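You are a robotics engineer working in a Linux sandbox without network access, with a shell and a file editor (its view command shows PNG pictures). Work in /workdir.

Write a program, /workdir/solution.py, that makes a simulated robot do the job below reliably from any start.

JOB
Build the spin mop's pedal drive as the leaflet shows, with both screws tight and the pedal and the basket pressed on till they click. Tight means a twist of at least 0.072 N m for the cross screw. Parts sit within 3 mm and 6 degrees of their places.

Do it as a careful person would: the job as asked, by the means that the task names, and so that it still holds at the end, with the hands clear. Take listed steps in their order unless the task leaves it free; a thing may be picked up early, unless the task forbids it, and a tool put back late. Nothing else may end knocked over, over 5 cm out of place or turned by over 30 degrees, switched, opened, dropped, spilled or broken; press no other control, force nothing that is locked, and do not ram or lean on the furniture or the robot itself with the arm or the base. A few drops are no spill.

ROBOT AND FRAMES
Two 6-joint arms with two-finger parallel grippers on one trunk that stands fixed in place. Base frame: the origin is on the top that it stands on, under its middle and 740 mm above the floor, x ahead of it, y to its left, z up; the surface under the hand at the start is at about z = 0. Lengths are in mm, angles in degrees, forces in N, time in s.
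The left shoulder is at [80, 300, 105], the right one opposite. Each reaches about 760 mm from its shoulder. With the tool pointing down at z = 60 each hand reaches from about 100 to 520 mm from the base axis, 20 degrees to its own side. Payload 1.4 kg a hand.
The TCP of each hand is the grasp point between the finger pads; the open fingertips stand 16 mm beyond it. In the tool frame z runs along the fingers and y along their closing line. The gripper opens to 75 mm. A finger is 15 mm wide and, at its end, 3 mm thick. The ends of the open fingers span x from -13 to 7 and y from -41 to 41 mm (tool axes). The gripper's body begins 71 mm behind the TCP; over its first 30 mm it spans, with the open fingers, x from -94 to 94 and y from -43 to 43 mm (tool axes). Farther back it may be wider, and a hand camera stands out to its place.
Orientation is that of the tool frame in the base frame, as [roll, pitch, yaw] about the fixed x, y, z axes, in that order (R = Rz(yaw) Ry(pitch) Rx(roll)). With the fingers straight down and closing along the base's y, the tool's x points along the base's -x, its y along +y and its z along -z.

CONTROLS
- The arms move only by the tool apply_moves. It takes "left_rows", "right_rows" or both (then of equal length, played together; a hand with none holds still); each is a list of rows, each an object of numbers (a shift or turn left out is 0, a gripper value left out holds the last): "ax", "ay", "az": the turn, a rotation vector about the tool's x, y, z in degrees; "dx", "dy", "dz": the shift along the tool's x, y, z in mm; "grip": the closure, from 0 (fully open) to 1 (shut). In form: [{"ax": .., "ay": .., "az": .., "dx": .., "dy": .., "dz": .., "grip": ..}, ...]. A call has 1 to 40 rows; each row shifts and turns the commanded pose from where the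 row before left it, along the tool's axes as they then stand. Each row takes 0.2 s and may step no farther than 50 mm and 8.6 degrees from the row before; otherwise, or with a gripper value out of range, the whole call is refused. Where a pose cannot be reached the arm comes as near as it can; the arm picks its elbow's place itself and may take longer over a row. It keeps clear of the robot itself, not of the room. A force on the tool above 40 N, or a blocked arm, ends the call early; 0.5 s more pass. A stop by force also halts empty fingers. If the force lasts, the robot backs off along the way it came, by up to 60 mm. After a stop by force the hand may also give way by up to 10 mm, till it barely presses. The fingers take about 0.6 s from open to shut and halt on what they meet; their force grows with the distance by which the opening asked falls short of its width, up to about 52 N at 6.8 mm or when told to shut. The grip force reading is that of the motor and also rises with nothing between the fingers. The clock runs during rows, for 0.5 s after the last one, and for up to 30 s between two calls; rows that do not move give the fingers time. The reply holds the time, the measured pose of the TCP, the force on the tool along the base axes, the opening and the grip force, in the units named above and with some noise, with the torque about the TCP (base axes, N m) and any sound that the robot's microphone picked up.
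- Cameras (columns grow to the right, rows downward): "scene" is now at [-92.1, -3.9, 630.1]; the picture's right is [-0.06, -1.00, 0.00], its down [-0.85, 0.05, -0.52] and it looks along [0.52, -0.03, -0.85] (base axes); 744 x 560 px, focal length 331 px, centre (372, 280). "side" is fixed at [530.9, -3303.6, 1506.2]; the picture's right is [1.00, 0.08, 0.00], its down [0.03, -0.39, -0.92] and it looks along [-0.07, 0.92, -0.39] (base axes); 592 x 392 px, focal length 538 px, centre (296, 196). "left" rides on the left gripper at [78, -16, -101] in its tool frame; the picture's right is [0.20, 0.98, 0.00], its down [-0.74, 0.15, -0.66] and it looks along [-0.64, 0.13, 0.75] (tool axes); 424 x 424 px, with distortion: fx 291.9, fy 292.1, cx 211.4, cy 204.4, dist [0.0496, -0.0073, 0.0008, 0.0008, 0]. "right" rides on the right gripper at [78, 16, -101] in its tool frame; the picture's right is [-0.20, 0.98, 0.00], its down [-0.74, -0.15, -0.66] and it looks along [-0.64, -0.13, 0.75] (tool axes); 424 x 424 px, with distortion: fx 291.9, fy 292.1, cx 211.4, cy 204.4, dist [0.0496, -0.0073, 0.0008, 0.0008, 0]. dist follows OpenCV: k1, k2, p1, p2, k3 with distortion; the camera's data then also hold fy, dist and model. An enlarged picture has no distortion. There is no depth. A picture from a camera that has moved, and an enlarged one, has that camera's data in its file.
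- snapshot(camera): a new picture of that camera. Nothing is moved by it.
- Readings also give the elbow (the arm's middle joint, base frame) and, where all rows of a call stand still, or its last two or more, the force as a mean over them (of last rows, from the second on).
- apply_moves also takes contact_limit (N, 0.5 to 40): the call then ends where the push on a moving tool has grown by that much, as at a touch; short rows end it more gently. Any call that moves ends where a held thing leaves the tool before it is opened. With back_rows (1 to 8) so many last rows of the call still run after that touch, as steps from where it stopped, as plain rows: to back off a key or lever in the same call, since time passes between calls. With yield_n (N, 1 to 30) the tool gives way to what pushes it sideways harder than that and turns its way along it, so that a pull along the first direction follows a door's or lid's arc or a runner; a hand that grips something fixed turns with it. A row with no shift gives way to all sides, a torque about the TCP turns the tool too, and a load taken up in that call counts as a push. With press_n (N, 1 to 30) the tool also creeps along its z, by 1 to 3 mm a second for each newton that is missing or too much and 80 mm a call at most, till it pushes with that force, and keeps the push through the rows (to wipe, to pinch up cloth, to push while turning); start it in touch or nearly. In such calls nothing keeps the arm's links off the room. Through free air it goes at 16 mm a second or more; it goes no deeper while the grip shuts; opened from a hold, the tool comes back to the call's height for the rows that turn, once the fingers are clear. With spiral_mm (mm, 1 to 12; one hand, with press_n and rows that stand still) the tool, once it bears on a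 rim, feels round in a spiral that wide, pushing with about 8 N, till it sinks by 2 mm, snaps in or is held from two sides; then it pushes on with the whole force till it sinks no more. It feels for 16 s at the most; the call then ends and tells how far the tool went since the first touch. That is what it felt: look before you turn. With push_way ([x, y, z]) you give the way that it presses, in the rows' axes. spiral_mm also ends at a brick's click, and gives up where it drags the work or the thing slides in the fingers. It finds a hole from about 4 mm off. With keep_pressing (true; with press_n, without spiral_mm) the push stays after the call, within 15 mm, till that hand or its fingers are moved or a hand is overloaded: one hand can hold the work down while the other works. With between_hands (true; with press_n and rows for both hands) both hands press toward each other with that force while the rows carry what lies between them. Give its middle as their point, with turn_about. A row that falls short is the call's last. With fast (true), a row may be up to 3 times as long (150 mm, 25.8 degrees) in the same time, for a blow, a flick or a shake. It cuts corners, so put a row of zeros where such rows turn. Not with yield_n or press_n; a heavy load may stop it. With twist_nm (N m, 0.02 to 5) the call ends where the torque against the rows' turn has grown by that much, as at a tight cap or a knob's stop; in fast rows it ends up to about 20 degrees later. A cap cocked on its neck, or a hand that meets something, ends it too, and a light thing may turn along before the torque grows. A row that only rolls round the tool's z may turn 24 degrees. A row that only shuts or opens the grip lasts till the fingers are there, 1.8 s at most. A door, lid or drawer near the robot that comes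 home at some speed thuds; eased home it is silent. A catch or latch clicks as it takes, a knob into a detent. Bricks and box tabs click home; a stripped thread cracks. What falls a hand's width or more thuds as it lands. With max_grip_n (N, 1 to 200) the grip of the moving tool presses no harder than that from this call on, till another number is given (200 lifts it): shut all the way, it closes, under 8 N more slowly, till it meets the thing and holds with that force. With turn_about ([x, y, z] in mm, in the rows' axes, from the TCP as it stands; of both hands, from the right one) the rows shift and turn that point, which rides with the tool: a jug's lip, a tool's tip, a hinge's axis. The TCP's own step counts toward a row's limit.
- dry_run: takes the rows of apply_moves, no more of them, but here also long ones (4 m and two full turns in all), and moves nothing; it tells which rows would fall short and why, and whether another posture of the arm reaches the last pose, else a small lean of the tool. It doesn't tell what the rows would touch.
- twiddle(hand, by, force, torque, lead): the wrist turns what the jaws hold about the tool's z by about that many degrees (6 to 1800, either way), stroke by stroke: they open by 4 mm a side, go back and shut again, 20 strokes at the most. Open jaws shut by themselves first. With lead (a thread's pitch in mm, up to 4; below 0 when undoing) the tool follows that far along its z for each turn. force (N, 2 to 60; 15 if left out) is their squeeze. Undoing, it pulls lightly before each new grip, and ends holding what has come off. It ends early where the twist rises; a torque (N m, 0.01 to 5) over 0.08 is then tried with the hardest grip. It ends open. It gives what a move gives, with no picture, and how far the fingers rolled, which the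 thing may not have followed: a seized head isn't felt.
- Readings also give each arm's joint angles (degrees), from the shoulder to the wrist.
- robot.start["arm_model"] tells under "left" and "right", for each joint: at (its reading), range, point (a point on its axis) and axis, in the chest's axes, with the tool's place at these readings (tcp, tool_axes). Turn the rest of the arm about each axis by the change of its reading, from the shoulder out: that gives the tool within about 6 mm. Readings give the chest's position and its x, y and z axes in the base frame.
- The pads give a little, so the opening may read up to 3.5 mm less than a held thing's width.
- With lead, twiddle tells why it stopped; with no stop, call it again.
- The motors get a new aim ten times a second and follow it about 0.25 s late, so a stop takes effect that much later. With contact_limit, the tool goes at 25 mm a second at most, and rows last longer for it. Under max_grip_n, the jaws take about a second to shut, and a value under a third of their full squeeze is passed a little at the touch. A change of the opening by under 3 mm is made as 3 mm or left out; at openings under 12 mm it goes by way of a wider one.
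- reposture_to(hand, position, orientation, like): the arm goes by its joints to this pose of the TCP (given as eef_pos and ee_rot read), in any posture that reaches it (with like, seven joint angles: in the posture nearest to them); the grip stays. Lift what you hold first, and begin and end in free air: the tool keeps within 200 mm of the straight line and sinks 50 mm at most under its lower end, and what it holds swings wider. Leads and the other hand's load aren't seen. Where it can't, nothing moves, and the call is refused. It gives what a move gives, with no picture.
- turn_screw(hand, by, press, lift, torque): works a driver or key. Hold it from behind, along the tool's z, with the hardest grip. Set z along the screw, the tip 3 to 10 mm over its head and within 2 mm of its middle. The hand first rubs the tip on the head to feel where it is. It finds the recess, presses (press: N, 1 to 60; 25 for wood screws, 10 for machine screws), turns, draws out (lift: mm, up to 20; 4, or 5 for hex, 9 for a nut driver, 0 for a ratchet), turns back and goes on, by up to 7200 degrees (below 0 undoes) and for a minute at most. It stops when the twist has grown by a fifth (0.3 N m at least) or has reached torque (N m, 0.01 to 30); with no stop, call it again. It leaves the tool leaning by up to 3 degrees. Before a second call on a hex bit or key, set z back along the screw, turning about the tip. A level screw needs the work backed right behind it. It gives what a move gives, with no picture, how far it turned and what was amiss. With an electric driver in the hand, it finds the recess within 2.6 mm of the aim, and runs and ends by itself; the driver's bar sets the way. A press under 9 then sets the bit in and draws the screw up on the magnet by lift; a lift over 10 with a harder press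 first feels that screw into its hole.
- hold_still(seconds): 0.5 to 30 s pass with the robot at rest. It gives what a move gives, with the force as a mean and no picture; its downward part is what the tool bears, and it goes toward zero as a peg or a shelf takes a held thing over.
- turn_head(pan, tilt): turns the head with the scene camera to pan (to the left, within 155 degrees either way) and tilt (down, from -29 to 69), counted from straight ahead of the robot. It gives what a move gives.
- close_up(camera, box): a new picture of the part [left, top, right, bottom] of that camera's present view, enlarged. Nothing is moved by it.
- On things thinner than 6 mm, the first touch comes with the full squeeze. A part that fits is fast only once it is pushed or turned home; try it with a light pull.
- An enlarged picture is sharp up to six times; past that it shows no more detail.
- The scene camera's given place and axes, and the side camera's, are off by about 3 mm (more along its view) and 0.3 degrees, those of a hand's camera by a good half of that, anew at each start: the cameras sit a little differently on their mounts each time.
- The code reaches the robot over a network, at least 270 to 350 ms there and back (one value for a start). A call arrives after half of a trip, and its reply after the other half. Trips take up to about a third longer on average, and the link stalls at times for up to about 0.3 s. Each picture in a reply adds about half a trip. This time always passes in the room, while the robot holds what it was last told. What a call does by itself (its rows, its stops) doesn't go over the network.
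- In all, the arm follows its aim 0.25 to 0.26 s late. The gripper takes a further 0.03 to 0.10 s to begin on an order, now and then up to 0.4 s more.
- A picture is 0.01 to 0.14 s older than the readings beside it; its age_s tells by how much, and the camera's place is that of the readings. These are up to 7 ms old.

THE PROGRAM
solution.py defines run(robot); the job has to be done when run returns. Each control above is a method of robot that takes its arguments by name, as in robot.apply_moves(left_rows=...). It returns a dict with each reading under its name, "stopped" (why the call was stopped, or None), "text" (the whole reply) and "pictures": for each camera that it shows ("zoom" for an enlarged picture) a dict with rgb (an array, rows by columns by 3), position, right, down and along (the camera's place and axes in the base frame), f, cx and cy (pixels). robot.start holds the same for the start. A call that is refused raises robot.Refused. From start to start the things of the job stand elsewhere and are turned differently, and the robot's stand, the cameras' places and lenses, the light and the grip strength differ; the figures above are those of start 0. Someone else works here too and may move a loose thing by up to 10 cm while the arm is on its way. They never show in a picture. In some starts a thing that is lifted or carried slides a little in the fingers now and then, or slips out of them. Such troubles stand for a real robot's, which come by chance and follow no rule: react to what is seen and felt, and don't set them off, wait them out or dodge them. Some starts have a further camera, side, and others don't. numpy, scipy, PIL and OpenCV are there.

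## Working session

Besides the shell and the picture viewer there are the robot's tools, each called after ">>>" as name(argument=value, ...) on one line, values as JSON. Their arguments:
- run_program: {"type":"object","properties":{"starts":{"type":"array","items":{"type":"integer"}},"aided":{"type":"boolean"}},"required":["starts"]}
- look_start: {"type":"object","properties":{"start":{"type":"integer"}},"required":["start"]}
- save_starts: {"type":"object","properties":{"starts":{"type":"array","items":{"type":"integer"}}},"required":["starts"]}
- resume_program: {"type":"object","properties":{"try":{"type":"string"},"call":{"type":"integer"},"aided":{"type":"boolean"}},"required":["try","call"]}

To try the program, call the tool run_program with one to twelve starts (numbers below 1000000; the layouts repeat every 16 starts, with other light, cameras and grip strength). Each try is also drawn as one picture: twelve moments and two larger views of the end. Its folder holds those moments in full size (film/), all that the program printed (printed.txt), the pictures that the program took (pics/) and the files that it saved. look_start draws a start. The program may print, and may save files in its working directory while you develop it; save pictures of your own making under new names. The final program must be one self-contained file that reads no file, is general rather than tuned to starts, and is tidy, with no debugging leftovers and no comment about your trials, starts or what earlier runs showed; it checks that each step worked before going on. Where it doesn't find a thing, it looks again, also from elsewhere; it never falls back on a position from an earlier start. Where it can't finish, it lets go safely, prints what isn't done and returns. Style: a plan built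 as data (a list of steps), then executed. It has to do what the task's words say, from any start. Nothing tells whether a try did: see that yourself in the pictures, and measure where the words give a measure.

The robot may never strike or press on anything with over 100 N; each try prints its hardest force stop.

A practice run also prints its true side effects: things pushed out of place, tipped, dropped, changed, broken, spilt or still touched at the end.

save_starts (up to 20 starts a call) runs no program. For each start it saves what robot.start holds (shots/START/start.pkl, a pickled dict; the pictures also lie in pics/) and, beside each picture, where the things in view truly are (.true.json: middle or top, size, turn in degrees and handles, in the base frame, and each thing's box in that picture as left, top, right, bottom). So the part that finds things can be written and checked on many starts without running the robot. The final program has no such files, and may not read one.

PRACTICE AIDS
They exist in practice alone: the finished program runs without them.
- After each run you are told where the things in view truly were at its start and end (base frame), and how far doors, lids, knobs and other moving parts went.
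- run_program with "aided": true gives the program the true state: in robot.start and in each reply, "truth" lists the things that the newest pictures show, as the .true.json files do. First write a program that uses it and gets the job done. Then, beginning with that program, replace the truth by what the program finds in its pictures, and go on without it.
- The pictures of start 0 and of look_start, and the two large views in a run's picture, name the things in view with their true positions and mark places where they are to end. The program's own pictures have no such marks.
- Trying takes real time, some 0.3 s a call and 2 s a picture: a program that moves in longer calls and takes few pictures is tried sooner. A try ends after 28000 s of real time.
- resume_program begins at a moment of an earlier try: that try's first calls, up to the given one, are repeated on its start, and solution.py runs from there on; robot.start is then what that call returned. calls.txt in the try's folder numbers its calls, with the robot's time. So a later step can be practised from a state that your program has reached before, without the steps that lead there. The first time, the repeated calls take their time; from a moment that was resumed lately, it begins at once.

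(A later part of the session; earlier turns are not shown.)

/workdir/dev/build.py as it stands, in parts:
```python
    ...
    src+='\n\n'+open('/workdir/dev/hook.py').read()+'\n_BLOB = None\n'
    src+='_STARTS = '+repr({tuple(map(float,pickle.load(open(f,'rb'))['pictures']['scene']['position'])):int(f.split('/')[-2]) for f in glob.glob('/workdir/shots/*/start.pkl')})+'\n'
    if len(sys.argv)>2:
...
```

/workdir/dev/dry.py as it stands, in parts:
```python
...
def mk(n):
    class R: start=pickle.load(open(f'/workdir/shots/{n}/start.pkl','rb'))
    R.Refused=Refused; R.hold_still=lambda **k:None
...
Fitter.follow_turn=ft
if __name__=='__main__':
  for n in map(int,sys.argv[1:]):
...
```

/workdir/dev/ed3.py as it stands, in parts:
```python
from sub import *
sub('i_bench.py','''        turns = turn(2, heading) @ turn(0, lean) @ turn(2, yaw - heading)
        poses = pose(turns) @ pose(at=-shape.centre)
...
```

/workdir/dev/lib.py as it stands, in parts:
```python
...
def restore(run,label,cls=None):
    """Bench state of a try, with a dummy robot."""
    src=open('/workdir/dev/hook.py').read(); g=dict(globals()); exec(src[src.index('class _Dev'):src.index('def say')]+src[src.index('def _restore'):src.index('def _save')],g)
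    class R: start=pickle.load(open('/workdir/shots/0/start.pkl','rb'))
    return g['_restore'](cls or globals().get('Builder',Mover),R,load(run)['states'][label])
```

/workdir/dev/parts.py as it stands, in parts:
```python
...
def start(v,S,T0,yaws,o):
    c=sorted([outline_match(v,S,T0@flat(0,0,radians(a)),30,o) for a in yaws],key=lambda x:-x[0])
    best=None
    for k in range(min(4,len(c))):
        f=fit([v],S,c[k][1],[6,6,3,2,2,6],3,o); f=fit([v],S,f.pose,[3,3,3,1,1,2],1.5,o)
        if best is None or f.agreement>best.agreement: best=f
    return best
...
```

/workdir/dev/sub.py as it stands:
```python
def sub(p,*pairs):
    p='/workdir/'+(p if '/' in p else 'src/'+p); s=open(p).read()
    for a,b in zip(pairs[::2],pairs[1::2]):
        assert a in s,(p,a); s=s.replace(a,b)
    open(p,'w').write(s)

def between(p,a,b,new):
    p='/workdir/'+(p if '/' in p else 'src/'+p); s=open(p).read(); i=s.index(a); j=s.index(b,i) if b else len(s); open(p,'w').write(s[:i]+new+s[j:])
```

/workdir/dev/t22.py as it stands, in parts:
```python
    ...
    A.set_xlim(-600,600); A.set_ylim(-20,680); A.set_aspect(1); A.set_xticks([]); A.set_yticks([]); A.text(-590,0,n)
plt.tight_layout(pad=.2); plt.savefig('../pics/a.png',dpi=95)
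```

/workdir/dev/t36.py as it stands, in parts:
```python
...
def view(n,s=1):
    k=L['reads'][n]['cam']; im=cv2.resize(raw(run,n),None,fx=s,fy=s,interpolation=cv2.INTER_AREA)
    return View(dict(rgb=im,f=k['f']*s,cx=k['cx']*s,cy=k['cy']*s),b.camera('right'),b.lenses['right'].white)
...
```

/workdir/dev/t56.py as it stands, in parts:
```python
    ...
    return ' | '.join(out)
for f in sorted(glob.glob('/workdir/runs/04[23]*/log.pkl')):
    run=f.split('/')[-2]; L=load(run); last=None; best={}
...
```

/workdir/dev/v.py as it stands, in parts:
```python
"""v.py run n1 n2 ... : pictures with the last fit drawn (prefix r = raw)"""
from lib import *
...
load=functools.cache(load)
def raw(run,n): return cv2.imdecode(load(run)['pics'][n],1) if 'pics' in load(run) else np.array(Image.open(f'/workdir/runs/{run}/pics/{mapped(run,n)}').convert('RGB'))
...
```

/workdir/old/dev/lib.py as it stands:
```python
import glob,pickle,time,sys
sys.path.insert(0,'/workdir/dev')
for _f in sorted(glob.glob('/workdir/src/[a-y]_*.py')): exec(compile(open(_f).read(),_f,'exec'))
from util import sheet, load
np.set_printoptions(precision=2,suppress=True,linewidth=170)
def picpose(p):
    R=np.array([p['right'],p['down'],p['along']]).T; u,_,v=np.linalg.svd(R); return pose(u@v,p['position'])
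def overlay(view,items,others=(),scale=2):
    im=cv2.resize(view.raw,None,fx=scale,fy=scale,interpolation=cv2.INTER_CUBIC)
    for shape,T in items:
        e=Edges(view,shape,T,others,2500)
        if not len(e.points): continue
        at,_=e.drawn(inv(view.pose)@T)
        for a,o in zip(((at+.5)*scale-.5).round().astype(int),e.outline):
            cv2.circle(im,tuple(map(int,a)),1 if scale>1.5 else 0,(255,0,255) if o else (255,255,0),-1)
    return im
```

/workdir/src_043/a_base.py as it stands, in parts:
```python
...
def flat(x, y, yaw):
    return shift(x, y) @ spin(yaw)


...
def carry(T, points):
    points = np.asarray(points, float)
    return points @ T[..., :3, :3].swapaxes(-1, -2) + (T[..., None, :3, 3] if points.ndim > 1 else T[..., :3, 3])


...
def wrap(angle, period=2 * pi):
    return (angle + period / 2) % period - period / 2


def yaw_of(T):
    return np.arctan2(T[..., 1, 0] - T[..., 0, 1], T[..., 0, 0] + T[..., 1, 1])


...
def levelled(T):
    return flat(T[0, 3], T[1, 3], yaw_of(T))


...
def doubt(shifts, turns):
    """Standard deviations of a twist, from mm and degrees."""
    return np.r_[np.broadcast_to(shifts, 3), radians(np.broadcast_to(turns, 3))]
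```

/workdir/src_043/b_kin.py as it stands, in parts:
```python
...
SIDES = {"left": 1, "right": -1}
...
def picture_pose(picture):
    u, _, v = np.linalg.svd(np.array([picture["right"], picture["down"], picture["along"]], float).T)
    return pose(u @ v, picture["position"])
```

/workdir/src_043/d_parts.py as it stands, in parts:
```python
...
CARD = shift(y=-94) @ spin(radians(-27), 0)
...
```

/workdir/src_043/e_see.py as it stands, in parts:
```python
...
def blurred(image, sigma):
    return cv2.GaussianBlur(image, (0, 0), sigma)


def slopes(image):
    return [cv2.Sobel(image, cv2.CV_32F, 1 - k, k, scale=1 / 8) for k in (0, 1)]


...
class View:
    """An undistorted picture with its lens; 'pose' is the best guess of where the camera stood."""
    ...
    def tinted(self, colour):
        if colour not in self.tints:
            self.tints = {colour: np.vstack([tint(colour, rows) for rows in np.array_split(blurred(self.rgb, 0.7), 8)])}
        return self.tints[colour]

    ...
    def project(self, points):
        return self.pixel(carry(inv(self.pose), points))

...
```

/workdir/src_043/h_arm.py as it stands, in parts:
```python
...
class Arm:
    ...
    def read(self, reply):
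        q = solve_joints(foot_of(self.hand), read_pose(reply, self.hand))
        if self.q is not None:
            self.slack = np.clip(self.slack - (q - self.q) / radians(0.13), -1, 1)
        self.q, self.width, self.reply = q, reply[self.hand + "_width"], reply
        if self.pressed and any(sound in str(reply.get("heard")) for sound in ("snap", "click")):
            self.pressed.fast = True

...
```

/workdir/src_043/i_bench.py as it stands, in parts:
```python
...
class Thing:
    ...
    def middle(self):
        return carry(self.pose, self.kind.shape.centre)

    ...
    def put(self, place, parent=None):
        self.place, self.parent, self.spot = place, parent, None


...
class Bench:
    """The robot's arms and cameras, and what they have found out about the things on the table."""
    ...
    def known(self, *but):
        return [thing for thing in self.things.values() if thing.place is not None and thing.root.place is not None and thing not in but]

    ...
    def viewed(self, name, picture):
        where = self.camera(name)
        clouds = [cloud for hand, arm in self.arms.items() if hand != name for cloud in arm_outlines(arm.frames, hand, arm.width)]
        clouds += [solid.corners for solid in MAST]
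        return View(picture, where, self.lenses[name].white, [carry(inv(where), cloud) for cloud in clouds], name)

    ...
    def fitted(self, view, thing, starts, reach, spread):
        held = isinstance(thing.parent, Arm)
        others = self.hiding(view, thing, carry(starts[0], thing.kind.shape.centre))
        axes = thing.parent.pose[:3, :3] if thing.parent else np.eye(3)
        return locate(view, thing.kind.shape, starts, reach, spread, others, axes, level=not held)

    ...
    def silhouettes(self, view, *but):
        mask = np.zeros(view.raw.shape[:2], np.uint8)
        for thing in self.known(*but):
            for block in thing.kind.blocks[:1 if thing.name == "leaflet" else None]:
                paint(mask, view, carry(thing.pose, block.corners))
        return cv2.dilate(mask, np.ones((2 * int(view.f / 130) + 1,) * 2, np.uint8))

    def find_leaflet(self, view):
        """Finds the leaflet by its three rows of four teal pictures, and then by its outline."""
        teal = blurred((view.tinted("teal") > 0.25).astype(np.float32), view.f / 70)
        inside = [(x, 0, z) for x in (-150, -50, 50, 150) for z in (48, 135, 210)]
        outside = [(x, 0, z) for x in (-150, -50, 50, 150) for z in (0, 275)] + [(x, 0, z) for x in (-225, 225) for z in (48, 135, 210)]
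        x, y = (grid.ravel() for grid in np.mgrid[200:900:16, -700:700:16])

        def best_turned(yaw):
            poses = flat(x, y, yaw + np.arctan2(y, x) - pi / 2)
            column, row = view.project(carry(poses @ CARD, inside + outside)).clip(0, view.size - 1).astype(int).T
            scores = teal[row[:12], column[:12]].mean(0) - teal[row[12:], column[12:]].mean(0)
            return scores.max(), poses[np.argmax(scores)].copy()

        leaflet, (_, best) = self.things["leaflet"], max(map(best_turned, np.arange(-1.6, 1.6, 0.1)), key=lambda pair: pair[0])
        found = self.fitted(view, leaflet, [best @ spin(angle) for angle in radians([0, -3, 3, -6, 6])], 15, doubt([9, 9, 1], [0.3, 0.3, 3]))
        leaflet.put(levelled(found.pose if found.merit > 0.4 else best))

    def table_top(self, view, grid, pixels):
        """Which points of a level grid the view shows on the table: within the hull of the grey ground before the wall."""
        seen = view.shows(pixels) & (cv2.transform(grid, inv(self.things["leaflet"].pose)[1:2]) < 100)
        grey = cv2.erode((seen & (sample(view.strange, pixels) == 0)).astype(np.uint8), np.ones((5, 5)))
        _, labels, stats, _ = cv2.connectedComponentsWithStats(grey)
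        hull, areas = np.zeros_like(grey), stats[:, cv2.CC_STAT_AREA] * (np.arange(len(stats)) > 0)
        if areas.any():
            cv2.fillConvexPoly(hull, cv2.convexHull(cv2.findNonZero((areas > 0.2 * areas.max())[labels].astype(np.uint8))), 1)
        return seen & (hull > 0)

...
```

View /workdir/pics/a.png

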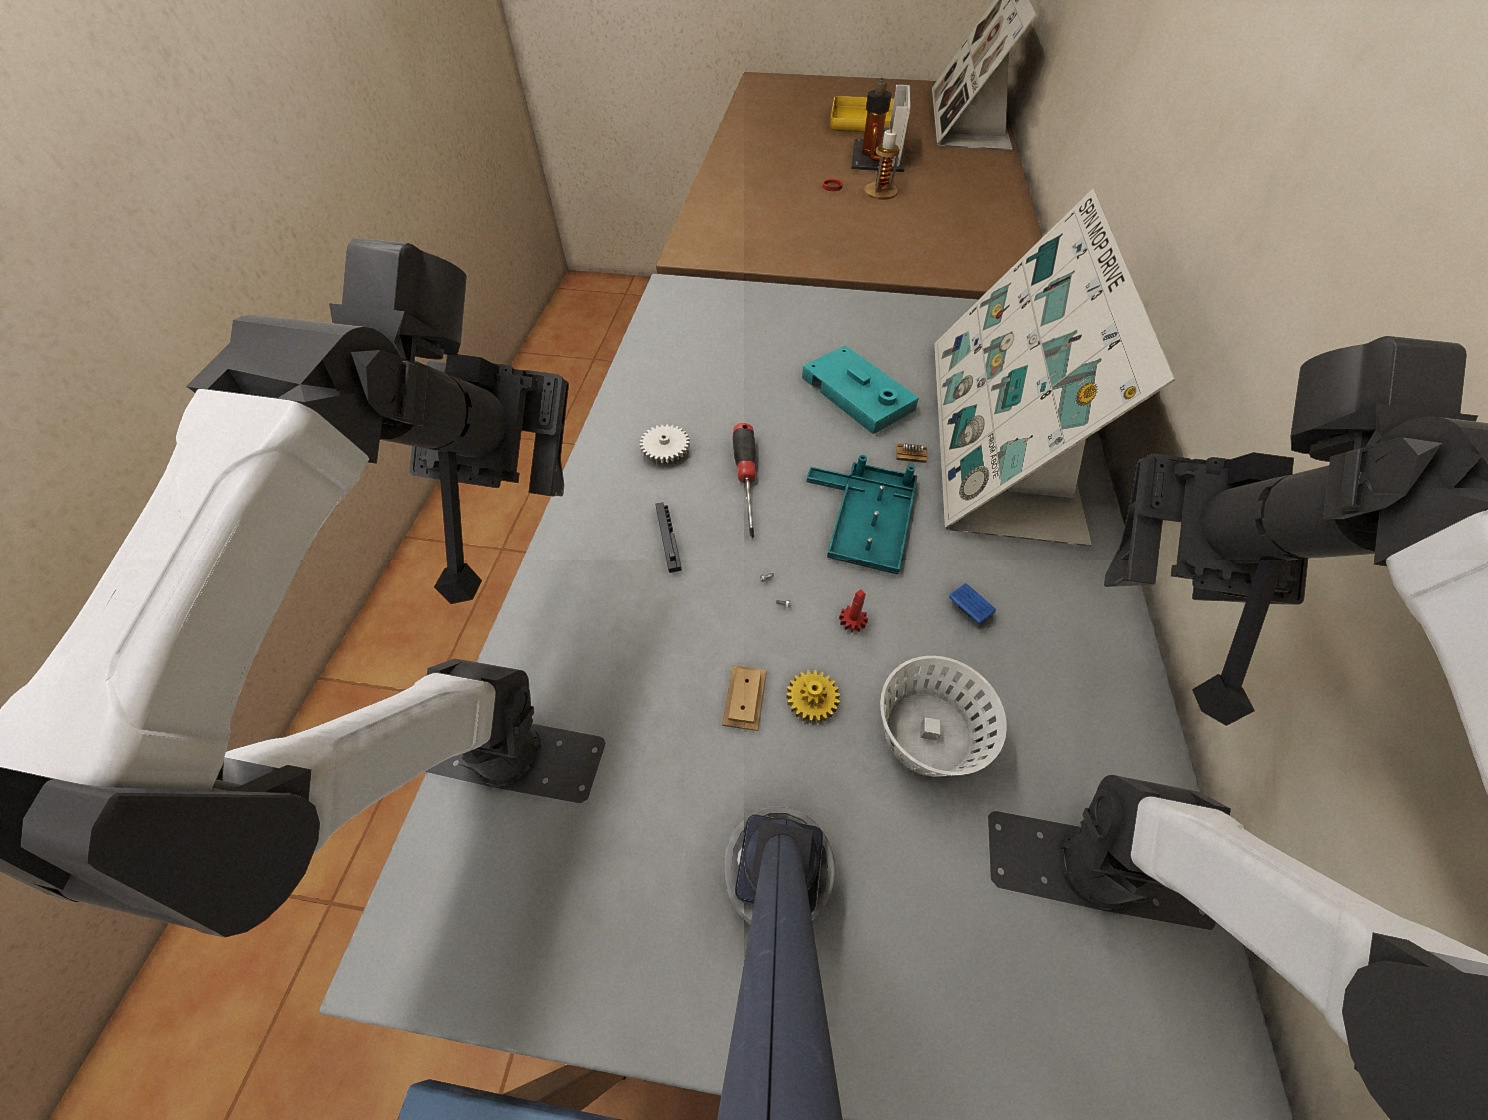

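```bash
cd /workdir/dev; cat dry.py | head -30; cat > t57.py <<'E'
from v import *
def overviews():
    for f in sorted(glob.glob('/workdir/runs/04[23]*/log.pkl')):
        run=f.split('/')[-2]; L=load(run); ns=sorted(L['pics'])
        rgb=np.vstack([np.hstack([raw(run,ns[2*j+i]) for i in (0,1)]) for j in (0,1)]); cam=L['reads'][ns[0]]['cam']
        tr=[t for n,T in L['truth'][:4] for t in T if t['name']=='leaflet']; load.cache_clear()
        yield run,dict(cam,rgb=rgb),tr
    for f in sorted(glob.glob('/workdir/shots/*/start.pkl')):
        p=pickle.load(open(f,'rb'))['pictures']['scene']; import json
        tr=[t for g in glob.glob(f.replace('start.pkl','pics/*scene*.true.json')) for t in (lambda j:j if isinstance(j,list) else j['things'])(json.load(open(g))) if t['name']=='leaflet']
        yield f.split('/')[-2],dict(p,rgb=cv2.resize(p['rgb'],None,fx=2,fy=2,interpolation=cv2.INTER_CUBIC),f=2*p['f'],cx=2*p['cx'],cy=2*p['cy']),tr
class R: start=pickle.load(open('/workdir/shots/0/start.pkl','rb'))
if __name__=='__main__':
  for run,p,tr in overviews():
    b=Bench(R); v=View(p,picture_pose(p),camera='scene'); ms=[]; f0=b.fitted
    b.fitted=lambda *a:(ms.append(f0(*a)),ms[-1])[1]
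    t0=time.time(); b.find_leaflet(v); l=b.things['leaflet']
    if l.place is None: print(run,'NONE',[round(m.merit,2) for m in ms]); continue
    t=min(tr,key=lambda t:norm(t['centre'][:2])) if tr else None
    print(run,[round(float(m.merit),2) for m in ms],t and (round(norm(l.middle[:2]-t['centre'][:2])),round(degrees(wrap(yaw_of(l.pose)-radians(t['yaw']))))),round(time.time()-t0,1),end='; ')
E
python t57.py
```

```text
# whole plan with ideal arms and stubbed sight, on the true layouts
from t11 import *
import t11, lib, traceback
G=Builder.seats.__globals__; LOG=[]
G['say']=lambda *a: LOG.append(a); G['rel']=G['tru']=lambda *a:''; G['_dump']=lambda *a:None
class Refused(Exception): pass
def mk(n):
    class R: start=pickle.load(open(f'/workdir/shots/{n}/start.pkl','rb'))
    R.Refused=Refused; R.hold_still=lambda **k:None
    t11.Builder=lambda r:Worker(R,PLAN); b=bench_for(n); b.rows=0
    S=[]
    for f in glob.glob(f'/workdir/shots/{n}/pics/*.true.json'):
        for t in json.load(open(f))['things']:
            if t['name']=='cross screw' and not any(norm(np.subtract(t['centre'],u['centre']))<5 for u in S): S.append(t)
    for k in (0,1):
        s=b.things[f'screw {k+1}']
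        s.put(flat(*S[k]['centre'][:2],radians(S[k]['yaw']))@s.kind.lie if k<len(S) else None)
    rng=np.random.default_rng(n)
    for t in b.things.values():
        if t.place is None and t.name=='leaflet': t.put(flat(800,0,-pi/2))
        if t.place is None:
            sp,room=b.free_spots(t,18); t.put(sp[rng.integers(len(sp))]); print('  (made up',t.name,')')
    b.model.error=None
    for a in b.arms.values(): a.b=b
    return b
def send(s,aims,width=None,**k):
    s.b.rows+=len(aims)+4; s.aim=aims[-1]; d=s.aim-s.q
    s.q=np.clip(s.q,s.aim+s.LAG[0],s.aim+s.LAG[1])
    if width is not None: s.width=s.grasp.width if width==0 and 'trav' not in k and len(aims)==1 else width
    return True
042_start19 [0.96] (35, -2) 0.5; 042_start22 [0.9] (27, -3) 0.5; 042_start23 [0.79] (22, -2) 0.5; 042_start24 [0.84] (22, -5) 0.5; 043_start0 [0.96] (8, -2) 0.5; 043_start1 [0.79] (30, -1) 0.5; 043_start10 [0.97] (31, -1) 0.5; 043_start11 [0.8] (16, 0) 0.5; 043_start14 [0.79] (30, -1) 0.5; 043_start2 [0.86] (35, -2) 0.5; 043_start3 [0.91] (32, -1) 0.5; 043_start4 [0.97] (24, 0) 0.5; 043_start5 [0.81] (23, 1) 0.5; 043_start6 [0.87] (31, -3) 0.5; 043_start8 [0.9] (33, -2) 0.5; 043_start9 [0.82] (18, -5) 0.5; 0 [0.83] (5, 0) 0.5; 1 [1.0] None 0.5; 10 [0.84] (32, -1) 0.5; 11 [0.82] (11, 1) 0.5; 12 [0.32] (270, -82) 0.5; 13 [0.93] (33, -1) 0.5; 14 [0.39] (410, 101) 0.5; 15 [0.85] (12, 0) 0.5; 2 [0.84] (39, 0) 0.5; 3 [0.8] (31, -2) 0.5; 4 [0.28] (307, 8) 0.5; 5 [0.74] (19, -4) 0.4; 6 [0.87] (32, -3) 0.5; 7 [0.77] (21, -1) 0.5; 8 [0.75] (24, -5) 0.5; 9 [0.81] (31, -1) 0.5; 
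```

```bash
cd /workdir/dev; cat > t58.py <<'E'
from v import *
run='043_start4'; L=load(run); print(list(L['states'])); b=restore(run,'0 housing',Worker); ns=sorted(L['pics'])
print(b.lenses['scene'].white,[b.lenses[h].white for h in SIDES], b.things['leaflet'].middle,degrees(yaw_of(b.things['leaflet'].pose)),[t.name for t in b.known()])
rgb=np.vstack([np.hstack([raw(run,ns[2*j+i]) for i in (0,1)]) for j in (0,1)]); r=L['reads'][ns[3]]
for a in b.arms.values(): a.read(r)
v=b.viewed('scene',dict(L['reads'][ns[0]]['cam'],rgb=rgb))
im=rgb.copy(); im[v.strange>0,0]=255; im[v.free==0,2]=255; im[b.silhouettes(v)>0,1]=255
Image.fromarray(cv2.resize(im,None,fx=.5,fy=.5,interpolation=cv2.INTER_AREA)).save('../pics/a.png')
f0=b.fitted; b.fitted=lambda *a:(lambda f:(print(f.merit),f)[1])(f0(*a))
b.things['leaflet'].put(None); b.find_leaflet(v); print(b.things['leaflet'].middle)
E
python t58.py
```

```text
['0 housing', '1 bar', '2 spring', '6 cover', 'end']
[145. 142. 133.] [array([152., 149., 140.]), array([154., 152., 148.])] [467.38 -18.28 132.09] -169.81025399177474 ['leaflet', 'basket', 'white gear', 'yellow gear', 'bar', 'screwdriver', 'block', 'screw 1', 'screw 2']Traceback (most recent call last):
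  File "/workdir/dev/t58.py", line 5, in <module>
    for a in b.arms.values(): a.read(r)
                              ~~~~~~^^^
  File "/workdir/src/h_arm.py", line 19, in read
    q = solve_joints(foot_of(self.hand), read_pose(reply, self.hand))
                                         ~~~~~~~~~^^^^^^^^^^^^^^^^^^
  File "/workdir/src/b_kin.py", line 51, in read_pose
    return pose(Rotation.from_euler("xyz", reply[hand + "_ee_rot"], degrees=True).as_matrix(), reply[hand + "_eef_pos"])
                                           ~~~~~^^^^^^^^^^^^^^^^^^
KeyError: 'left_ee_rot'
```

View /workdir/pics/a.png

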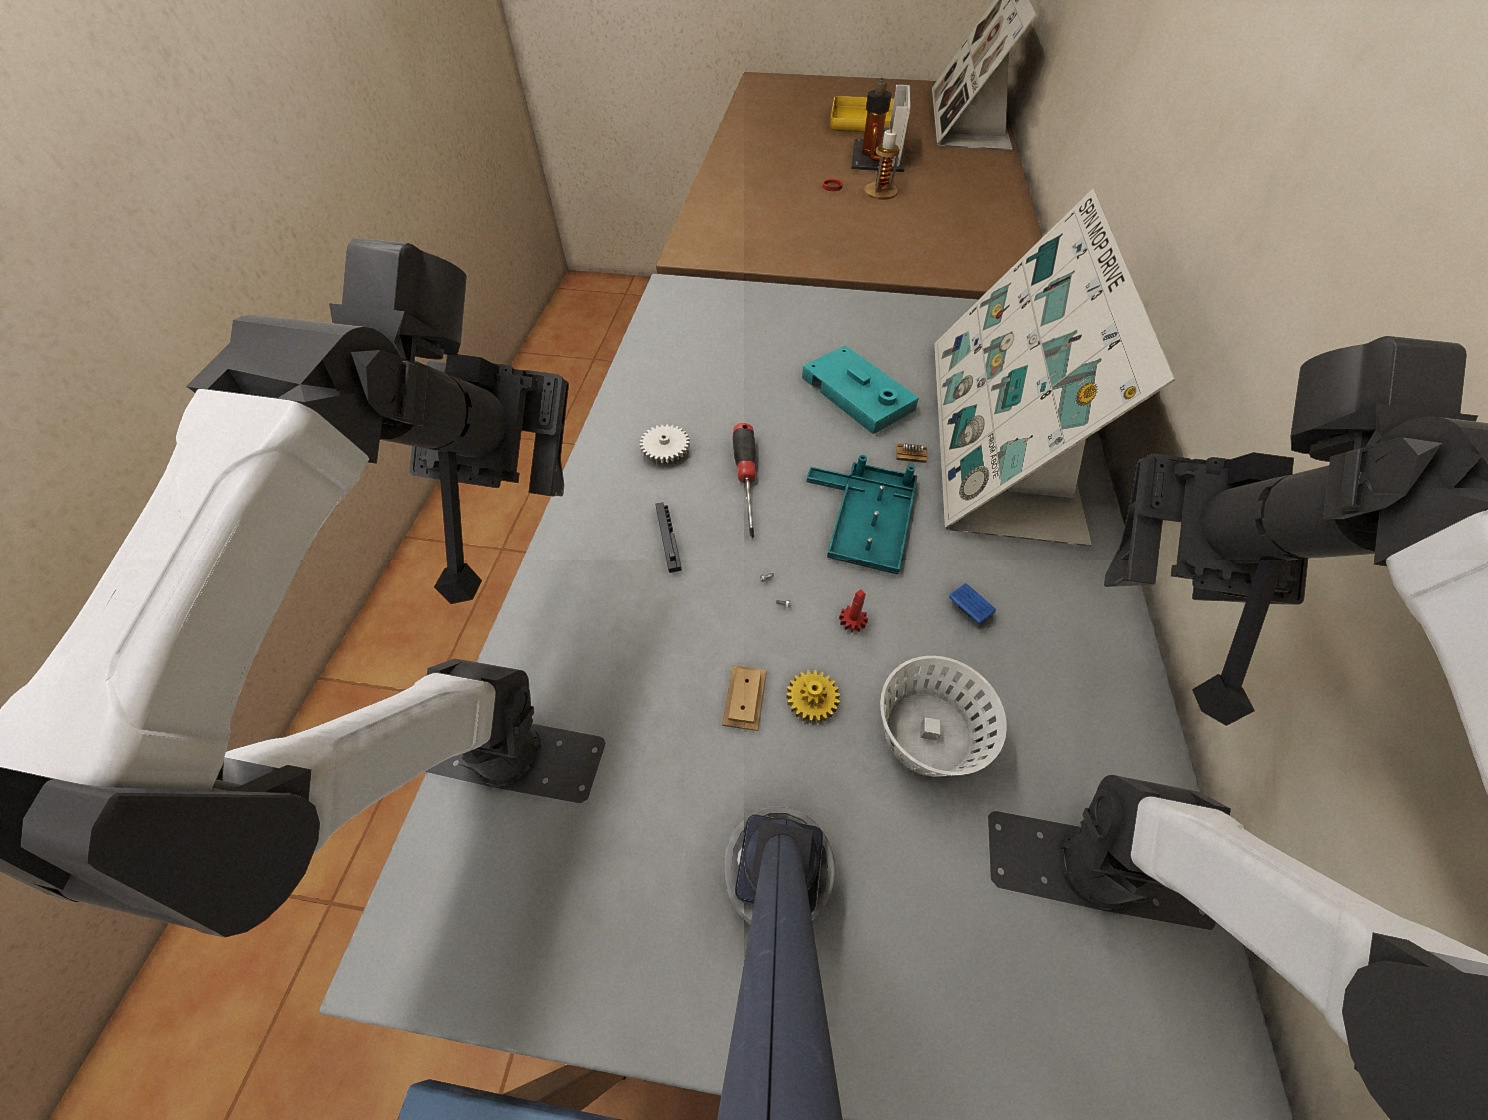

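```bash
cd /workdir/dev; python - <<'E'
from sub import *
between('i_bench.py','    def find_leaflet','    def table_top','''    def find_leaflet(self, view):
        """Finds the leaflet by its three rows of four teal drawings, and then by its outline."""
        lines = norm(np.dstack(slopes(blurred(view.rgb[..., 1], 1.0))), axis=2) > 0.04 * view.rgb[..., 1] + view.grain
        drawn = np.minimum(*(blurred(mask.astype(np.float32), view.f / 70) for mask in (view.tinted("teal") > 0.25, lines)))
        inside = [(x, 0, z) for x in (-150, -50, 50, 150) for z in (48, 135, 210)]
        outside = [(x, 0, z) for x in (-150, -50, 50, 150) for z in (0, 275)] + [(x, 0, z) for x in (-225, 225) for z in (48, 135, 210)]
        x, y = (grid.ravel() for grid in np.mgrid[200:900:16, -700:700:16])
        yaws = np.arctan2(y, x) + np.arange(-1.6, 1.6, 0.1)[:, None] - pi / 2

        def scored(yaw):
            column, row = view.project(carry(flat(x, y, yaw) @ CARD, inside + outside)).clip(0, view.size - 1).astype(int).T
            return np.sqrt(drawn[row[:12], column[:12]]).mean(0) - drawn[row[12:], column[12:]].mean(0)

        leaflet, scores = self.things["leaflet"], np.array([scored(yaw) for yaw in yaws])
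        for _ in range(20):
            i, j = np.unravel_index(np.argmax(scores), scores.shape)
            starts = flat(x[j], y[j], yaws[i, j] + radians([0, -3, 3, -6, 6]))
            found = self.fitted(view, leaflet, starts, 15, doubt([9, 9, 1], [0.3, 0.3, 3]))
            if found.merit > 0.55 and found.share > 0.4:
                return leaflet.put(levelled(found.pose))
            scores[(np.hypot(x - x[j], y - y[j]) < 40) & (np.abs(yaws - yaws[i, j]) < 0.25)] = -1

''')
sub('t57.py',"b=Bench(R); v=View(p,picture_pose(p),camera='scene');","b=Bench(R); v=View(p,picture_pose(p),camera='scene'); v=View(p,picture_pose(p),v.white*eval(sys.argv[1]),camera='scene');")
E
for w in "[1,1,1]" "[1.04,1,.96]" "[.9,.95,.97]"; do python t57.py $w | sed 's/04._start/s/g; s/ 0\.[0-9];/;/g'; echo; done
```

```text
s19 [0.96] (35, -2); s22 [0.9] (27, -3); s23 [0.95] (34, -2); s24 [0.74] (22, 0); s0 [0.9] (27, -1); s1 [0.79] (30, -1); s10 [0.97] (31, -1); s11 [0.87] (30, -2); s14 [0.79] (30, -1); s2 [0.86] (35, -2); s3 [0.92] (33, -1); s4 [0.97] (24, 0); s5 [0.81] (23, 1); s6 [0.87] (31, -3); s8 [0.9] (33, -2); s9 [0.88] (30, -2); 0 [0.81] (6, -1); 1 [1.0] None; 10 [0.82] (32, -1); 11 [0.89] (30, -2); 12 [0.72] (22, -4); 13 [0.94] (33, -1); 14 [0.68] (31, -1); 15 [0.87] (12, 0); 2 [0.78] (31, -2); 3 [0.8] (31, -2); 4 [0.8] (29, 1); 5 [0.71] (23, -1); 6 [0.87] (32, -3); 7 [0.85] (32, 0); 8 [0.78] (34, -2); 9 [0.82] (31, -1); 
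s19 [0.96] (35, -2); s22 [0.9] (27, -3); s23 [0.95] (34, -2); s24 [0.74] (22, 0); s0 [0.9] (27, -1); s1 [0.79] (30, -1); s10 [0.97] (31, -1); s11 [0.87] (30, -2); s14 [0.79] (30, -1); s2 [0.86] (35, -2); s3 [0.92] (33, -1); s4 [0.97] (24, 0); s5 [0.81] (23, 1); s6 [0.87] (31, -3); s8 [0.9] (33, -2); s9 [0.88] (30, -2); 0 [0.81] (6, -1); 1 [1.0] None; 10 [0.82] (32, -1); 11 [0.89] (30, -2); 12 [0.72] (22, -4); 13 [0.94] (33, -1); 14 [0.68] (31, -1); 15 [0.87] (12, 0); 2 [0.78] (31, -2); 3 [0.8] (31, -2); 4 [0.8] (29, 1); 5 [0.71] (23, -1); 6 [0.87] (32, -3); 7 [0.85] (32, 0); 8 [0.78] (34, -2); 9 [0.82] (31, -1); 
s19 [0.96] (35, -2); s22 [0.9] (27, -3); s23 [0.95] (34, -2); s24 [0.74] (22, 0); s0 [0.9] (27, -1); s1 [0.79] (30, -1); s10 [0.97] (31, -1); s11 [0.87] (30, -2); s14 [0.79] (30, -1); s2 [0.86] (35, -2); s3 [0.92] (33, -1); s4 [0.97] (24, 0); s5 [0.81] (23, 1); s6 [0.87] (31, -3); s8 [0.9] (33, -2); s9 [0.88] (30, -2); 0 [0.81] (6, -1); 1 [1.0] None; 10 [0.82] (32, -1); 11 [0.89] (30, -2); 12 [0.72] (22, -4); 13 [0.94] (33, -1); 14 [0.68] (31, -1); 15 [0.87] (12, 0); 2 [0.78] (31, -2); 3 [0.8] (31, -2); 4 [0.8] (29, 1); 5 [0.71] (23, -1); 6 [0.87] (32, -3); 7 [0.85] (32, 0); 8 [0.78] (34, -2); 9 [0.82] (31, -1); Traceback (most recent call last):
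  File "<stdin>", line 25, in <module>
  File "/workdir/dev/sub.py", line 2, in sub
    p='/workdir/'+(p if '/' in p else 'src/'+p); s=open(p).read()
                                                   ~~~~^^^
FileNotFoundError: [Errno 2] No such file or directory: '/workdir/src/t57.py'
```

```bash
cd /workdir && ls src dev | head -150 && wc -l src/*.py
```

```text
dev:
ba.py
bp.py
build.py
c.py
cal.pkl
cal.py
d1.txt
d2.txt
dry.py
e1.py
e2.py
e3.py
e4.py
e5.py
e6.py
ed1.py
ed2.py
ed3.py
fr.py
geo.py
hook.py
kc.py
kc2.py
kin0.py
lg.sh
lib.py
m1.py
m10.py
m11.py
m12.py
m13.py
m14.py
m15.py
m16.py
m2.py
m3.py
m4.py
m5.py
m6.py
m7.py
m8.py
m9.py
mem.py
parts.pkl
parts.py
parts2.pkl
parts2.py
parts3.pkl
parts3.py
plan.py
poses.pkl
poses2.pkl
rt.py
s1.py
s2.py
s3.py
s4.py
s5.py
s6.py
s7.py
s8.py
simtest.py
sub.py
t1.py
t10.py
t11.py
t12.py
t13.py
t14.py
t15.py
t16.py
t17.py
t18.py
t19.py
t2.py
t20.py
t22.py
t23.py
t24.py
t25.py
t26.py
t3.py
t30.py
t31.py
t32.py
t33.py
t34.py
t35.py
t36.py
t37.py
t4.py
t40.py
t41.py
t42.py
t43.py
t44.py
t45.py
t46.py
t47.py
t48.py
t5.py
t50.py
t51.py
t52.py
t53.py
t54.py
t55.py
t56.py
t57.py
t58.py
t6.py
t7.py
t8.py
t9.py
tr.py
util.py
v.py

src:
a_base.py
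b_kin.py
c_shape.py
d_parts.py
e_see.py
f_body.py
g_model.py
h_arm.py
i_bench.py
j_move.py
k_hand.py
l_hand.py
m_job.py
n_screw.py
o_work.py
y_plan.py
z_run.py
   113 src/a_base.py
    58 src/b_kin.py
   126 src/c_shape.py
   223 src/d_parts.py
   301 src/e_see.py
    95 src/f_body.py
   103 src/g_model.py
   233 src/h_arm.py
   333 src/i_bench.py
   154 src/j_move.py
   123 src/k_hand.py
   176 src/l_hand.py
   289 src/m_job.py
   216 src/n_screw.py
    79 src/o_work.py
    32 src/y_plan.py
    11 src/z_run.py
  2665 total
```

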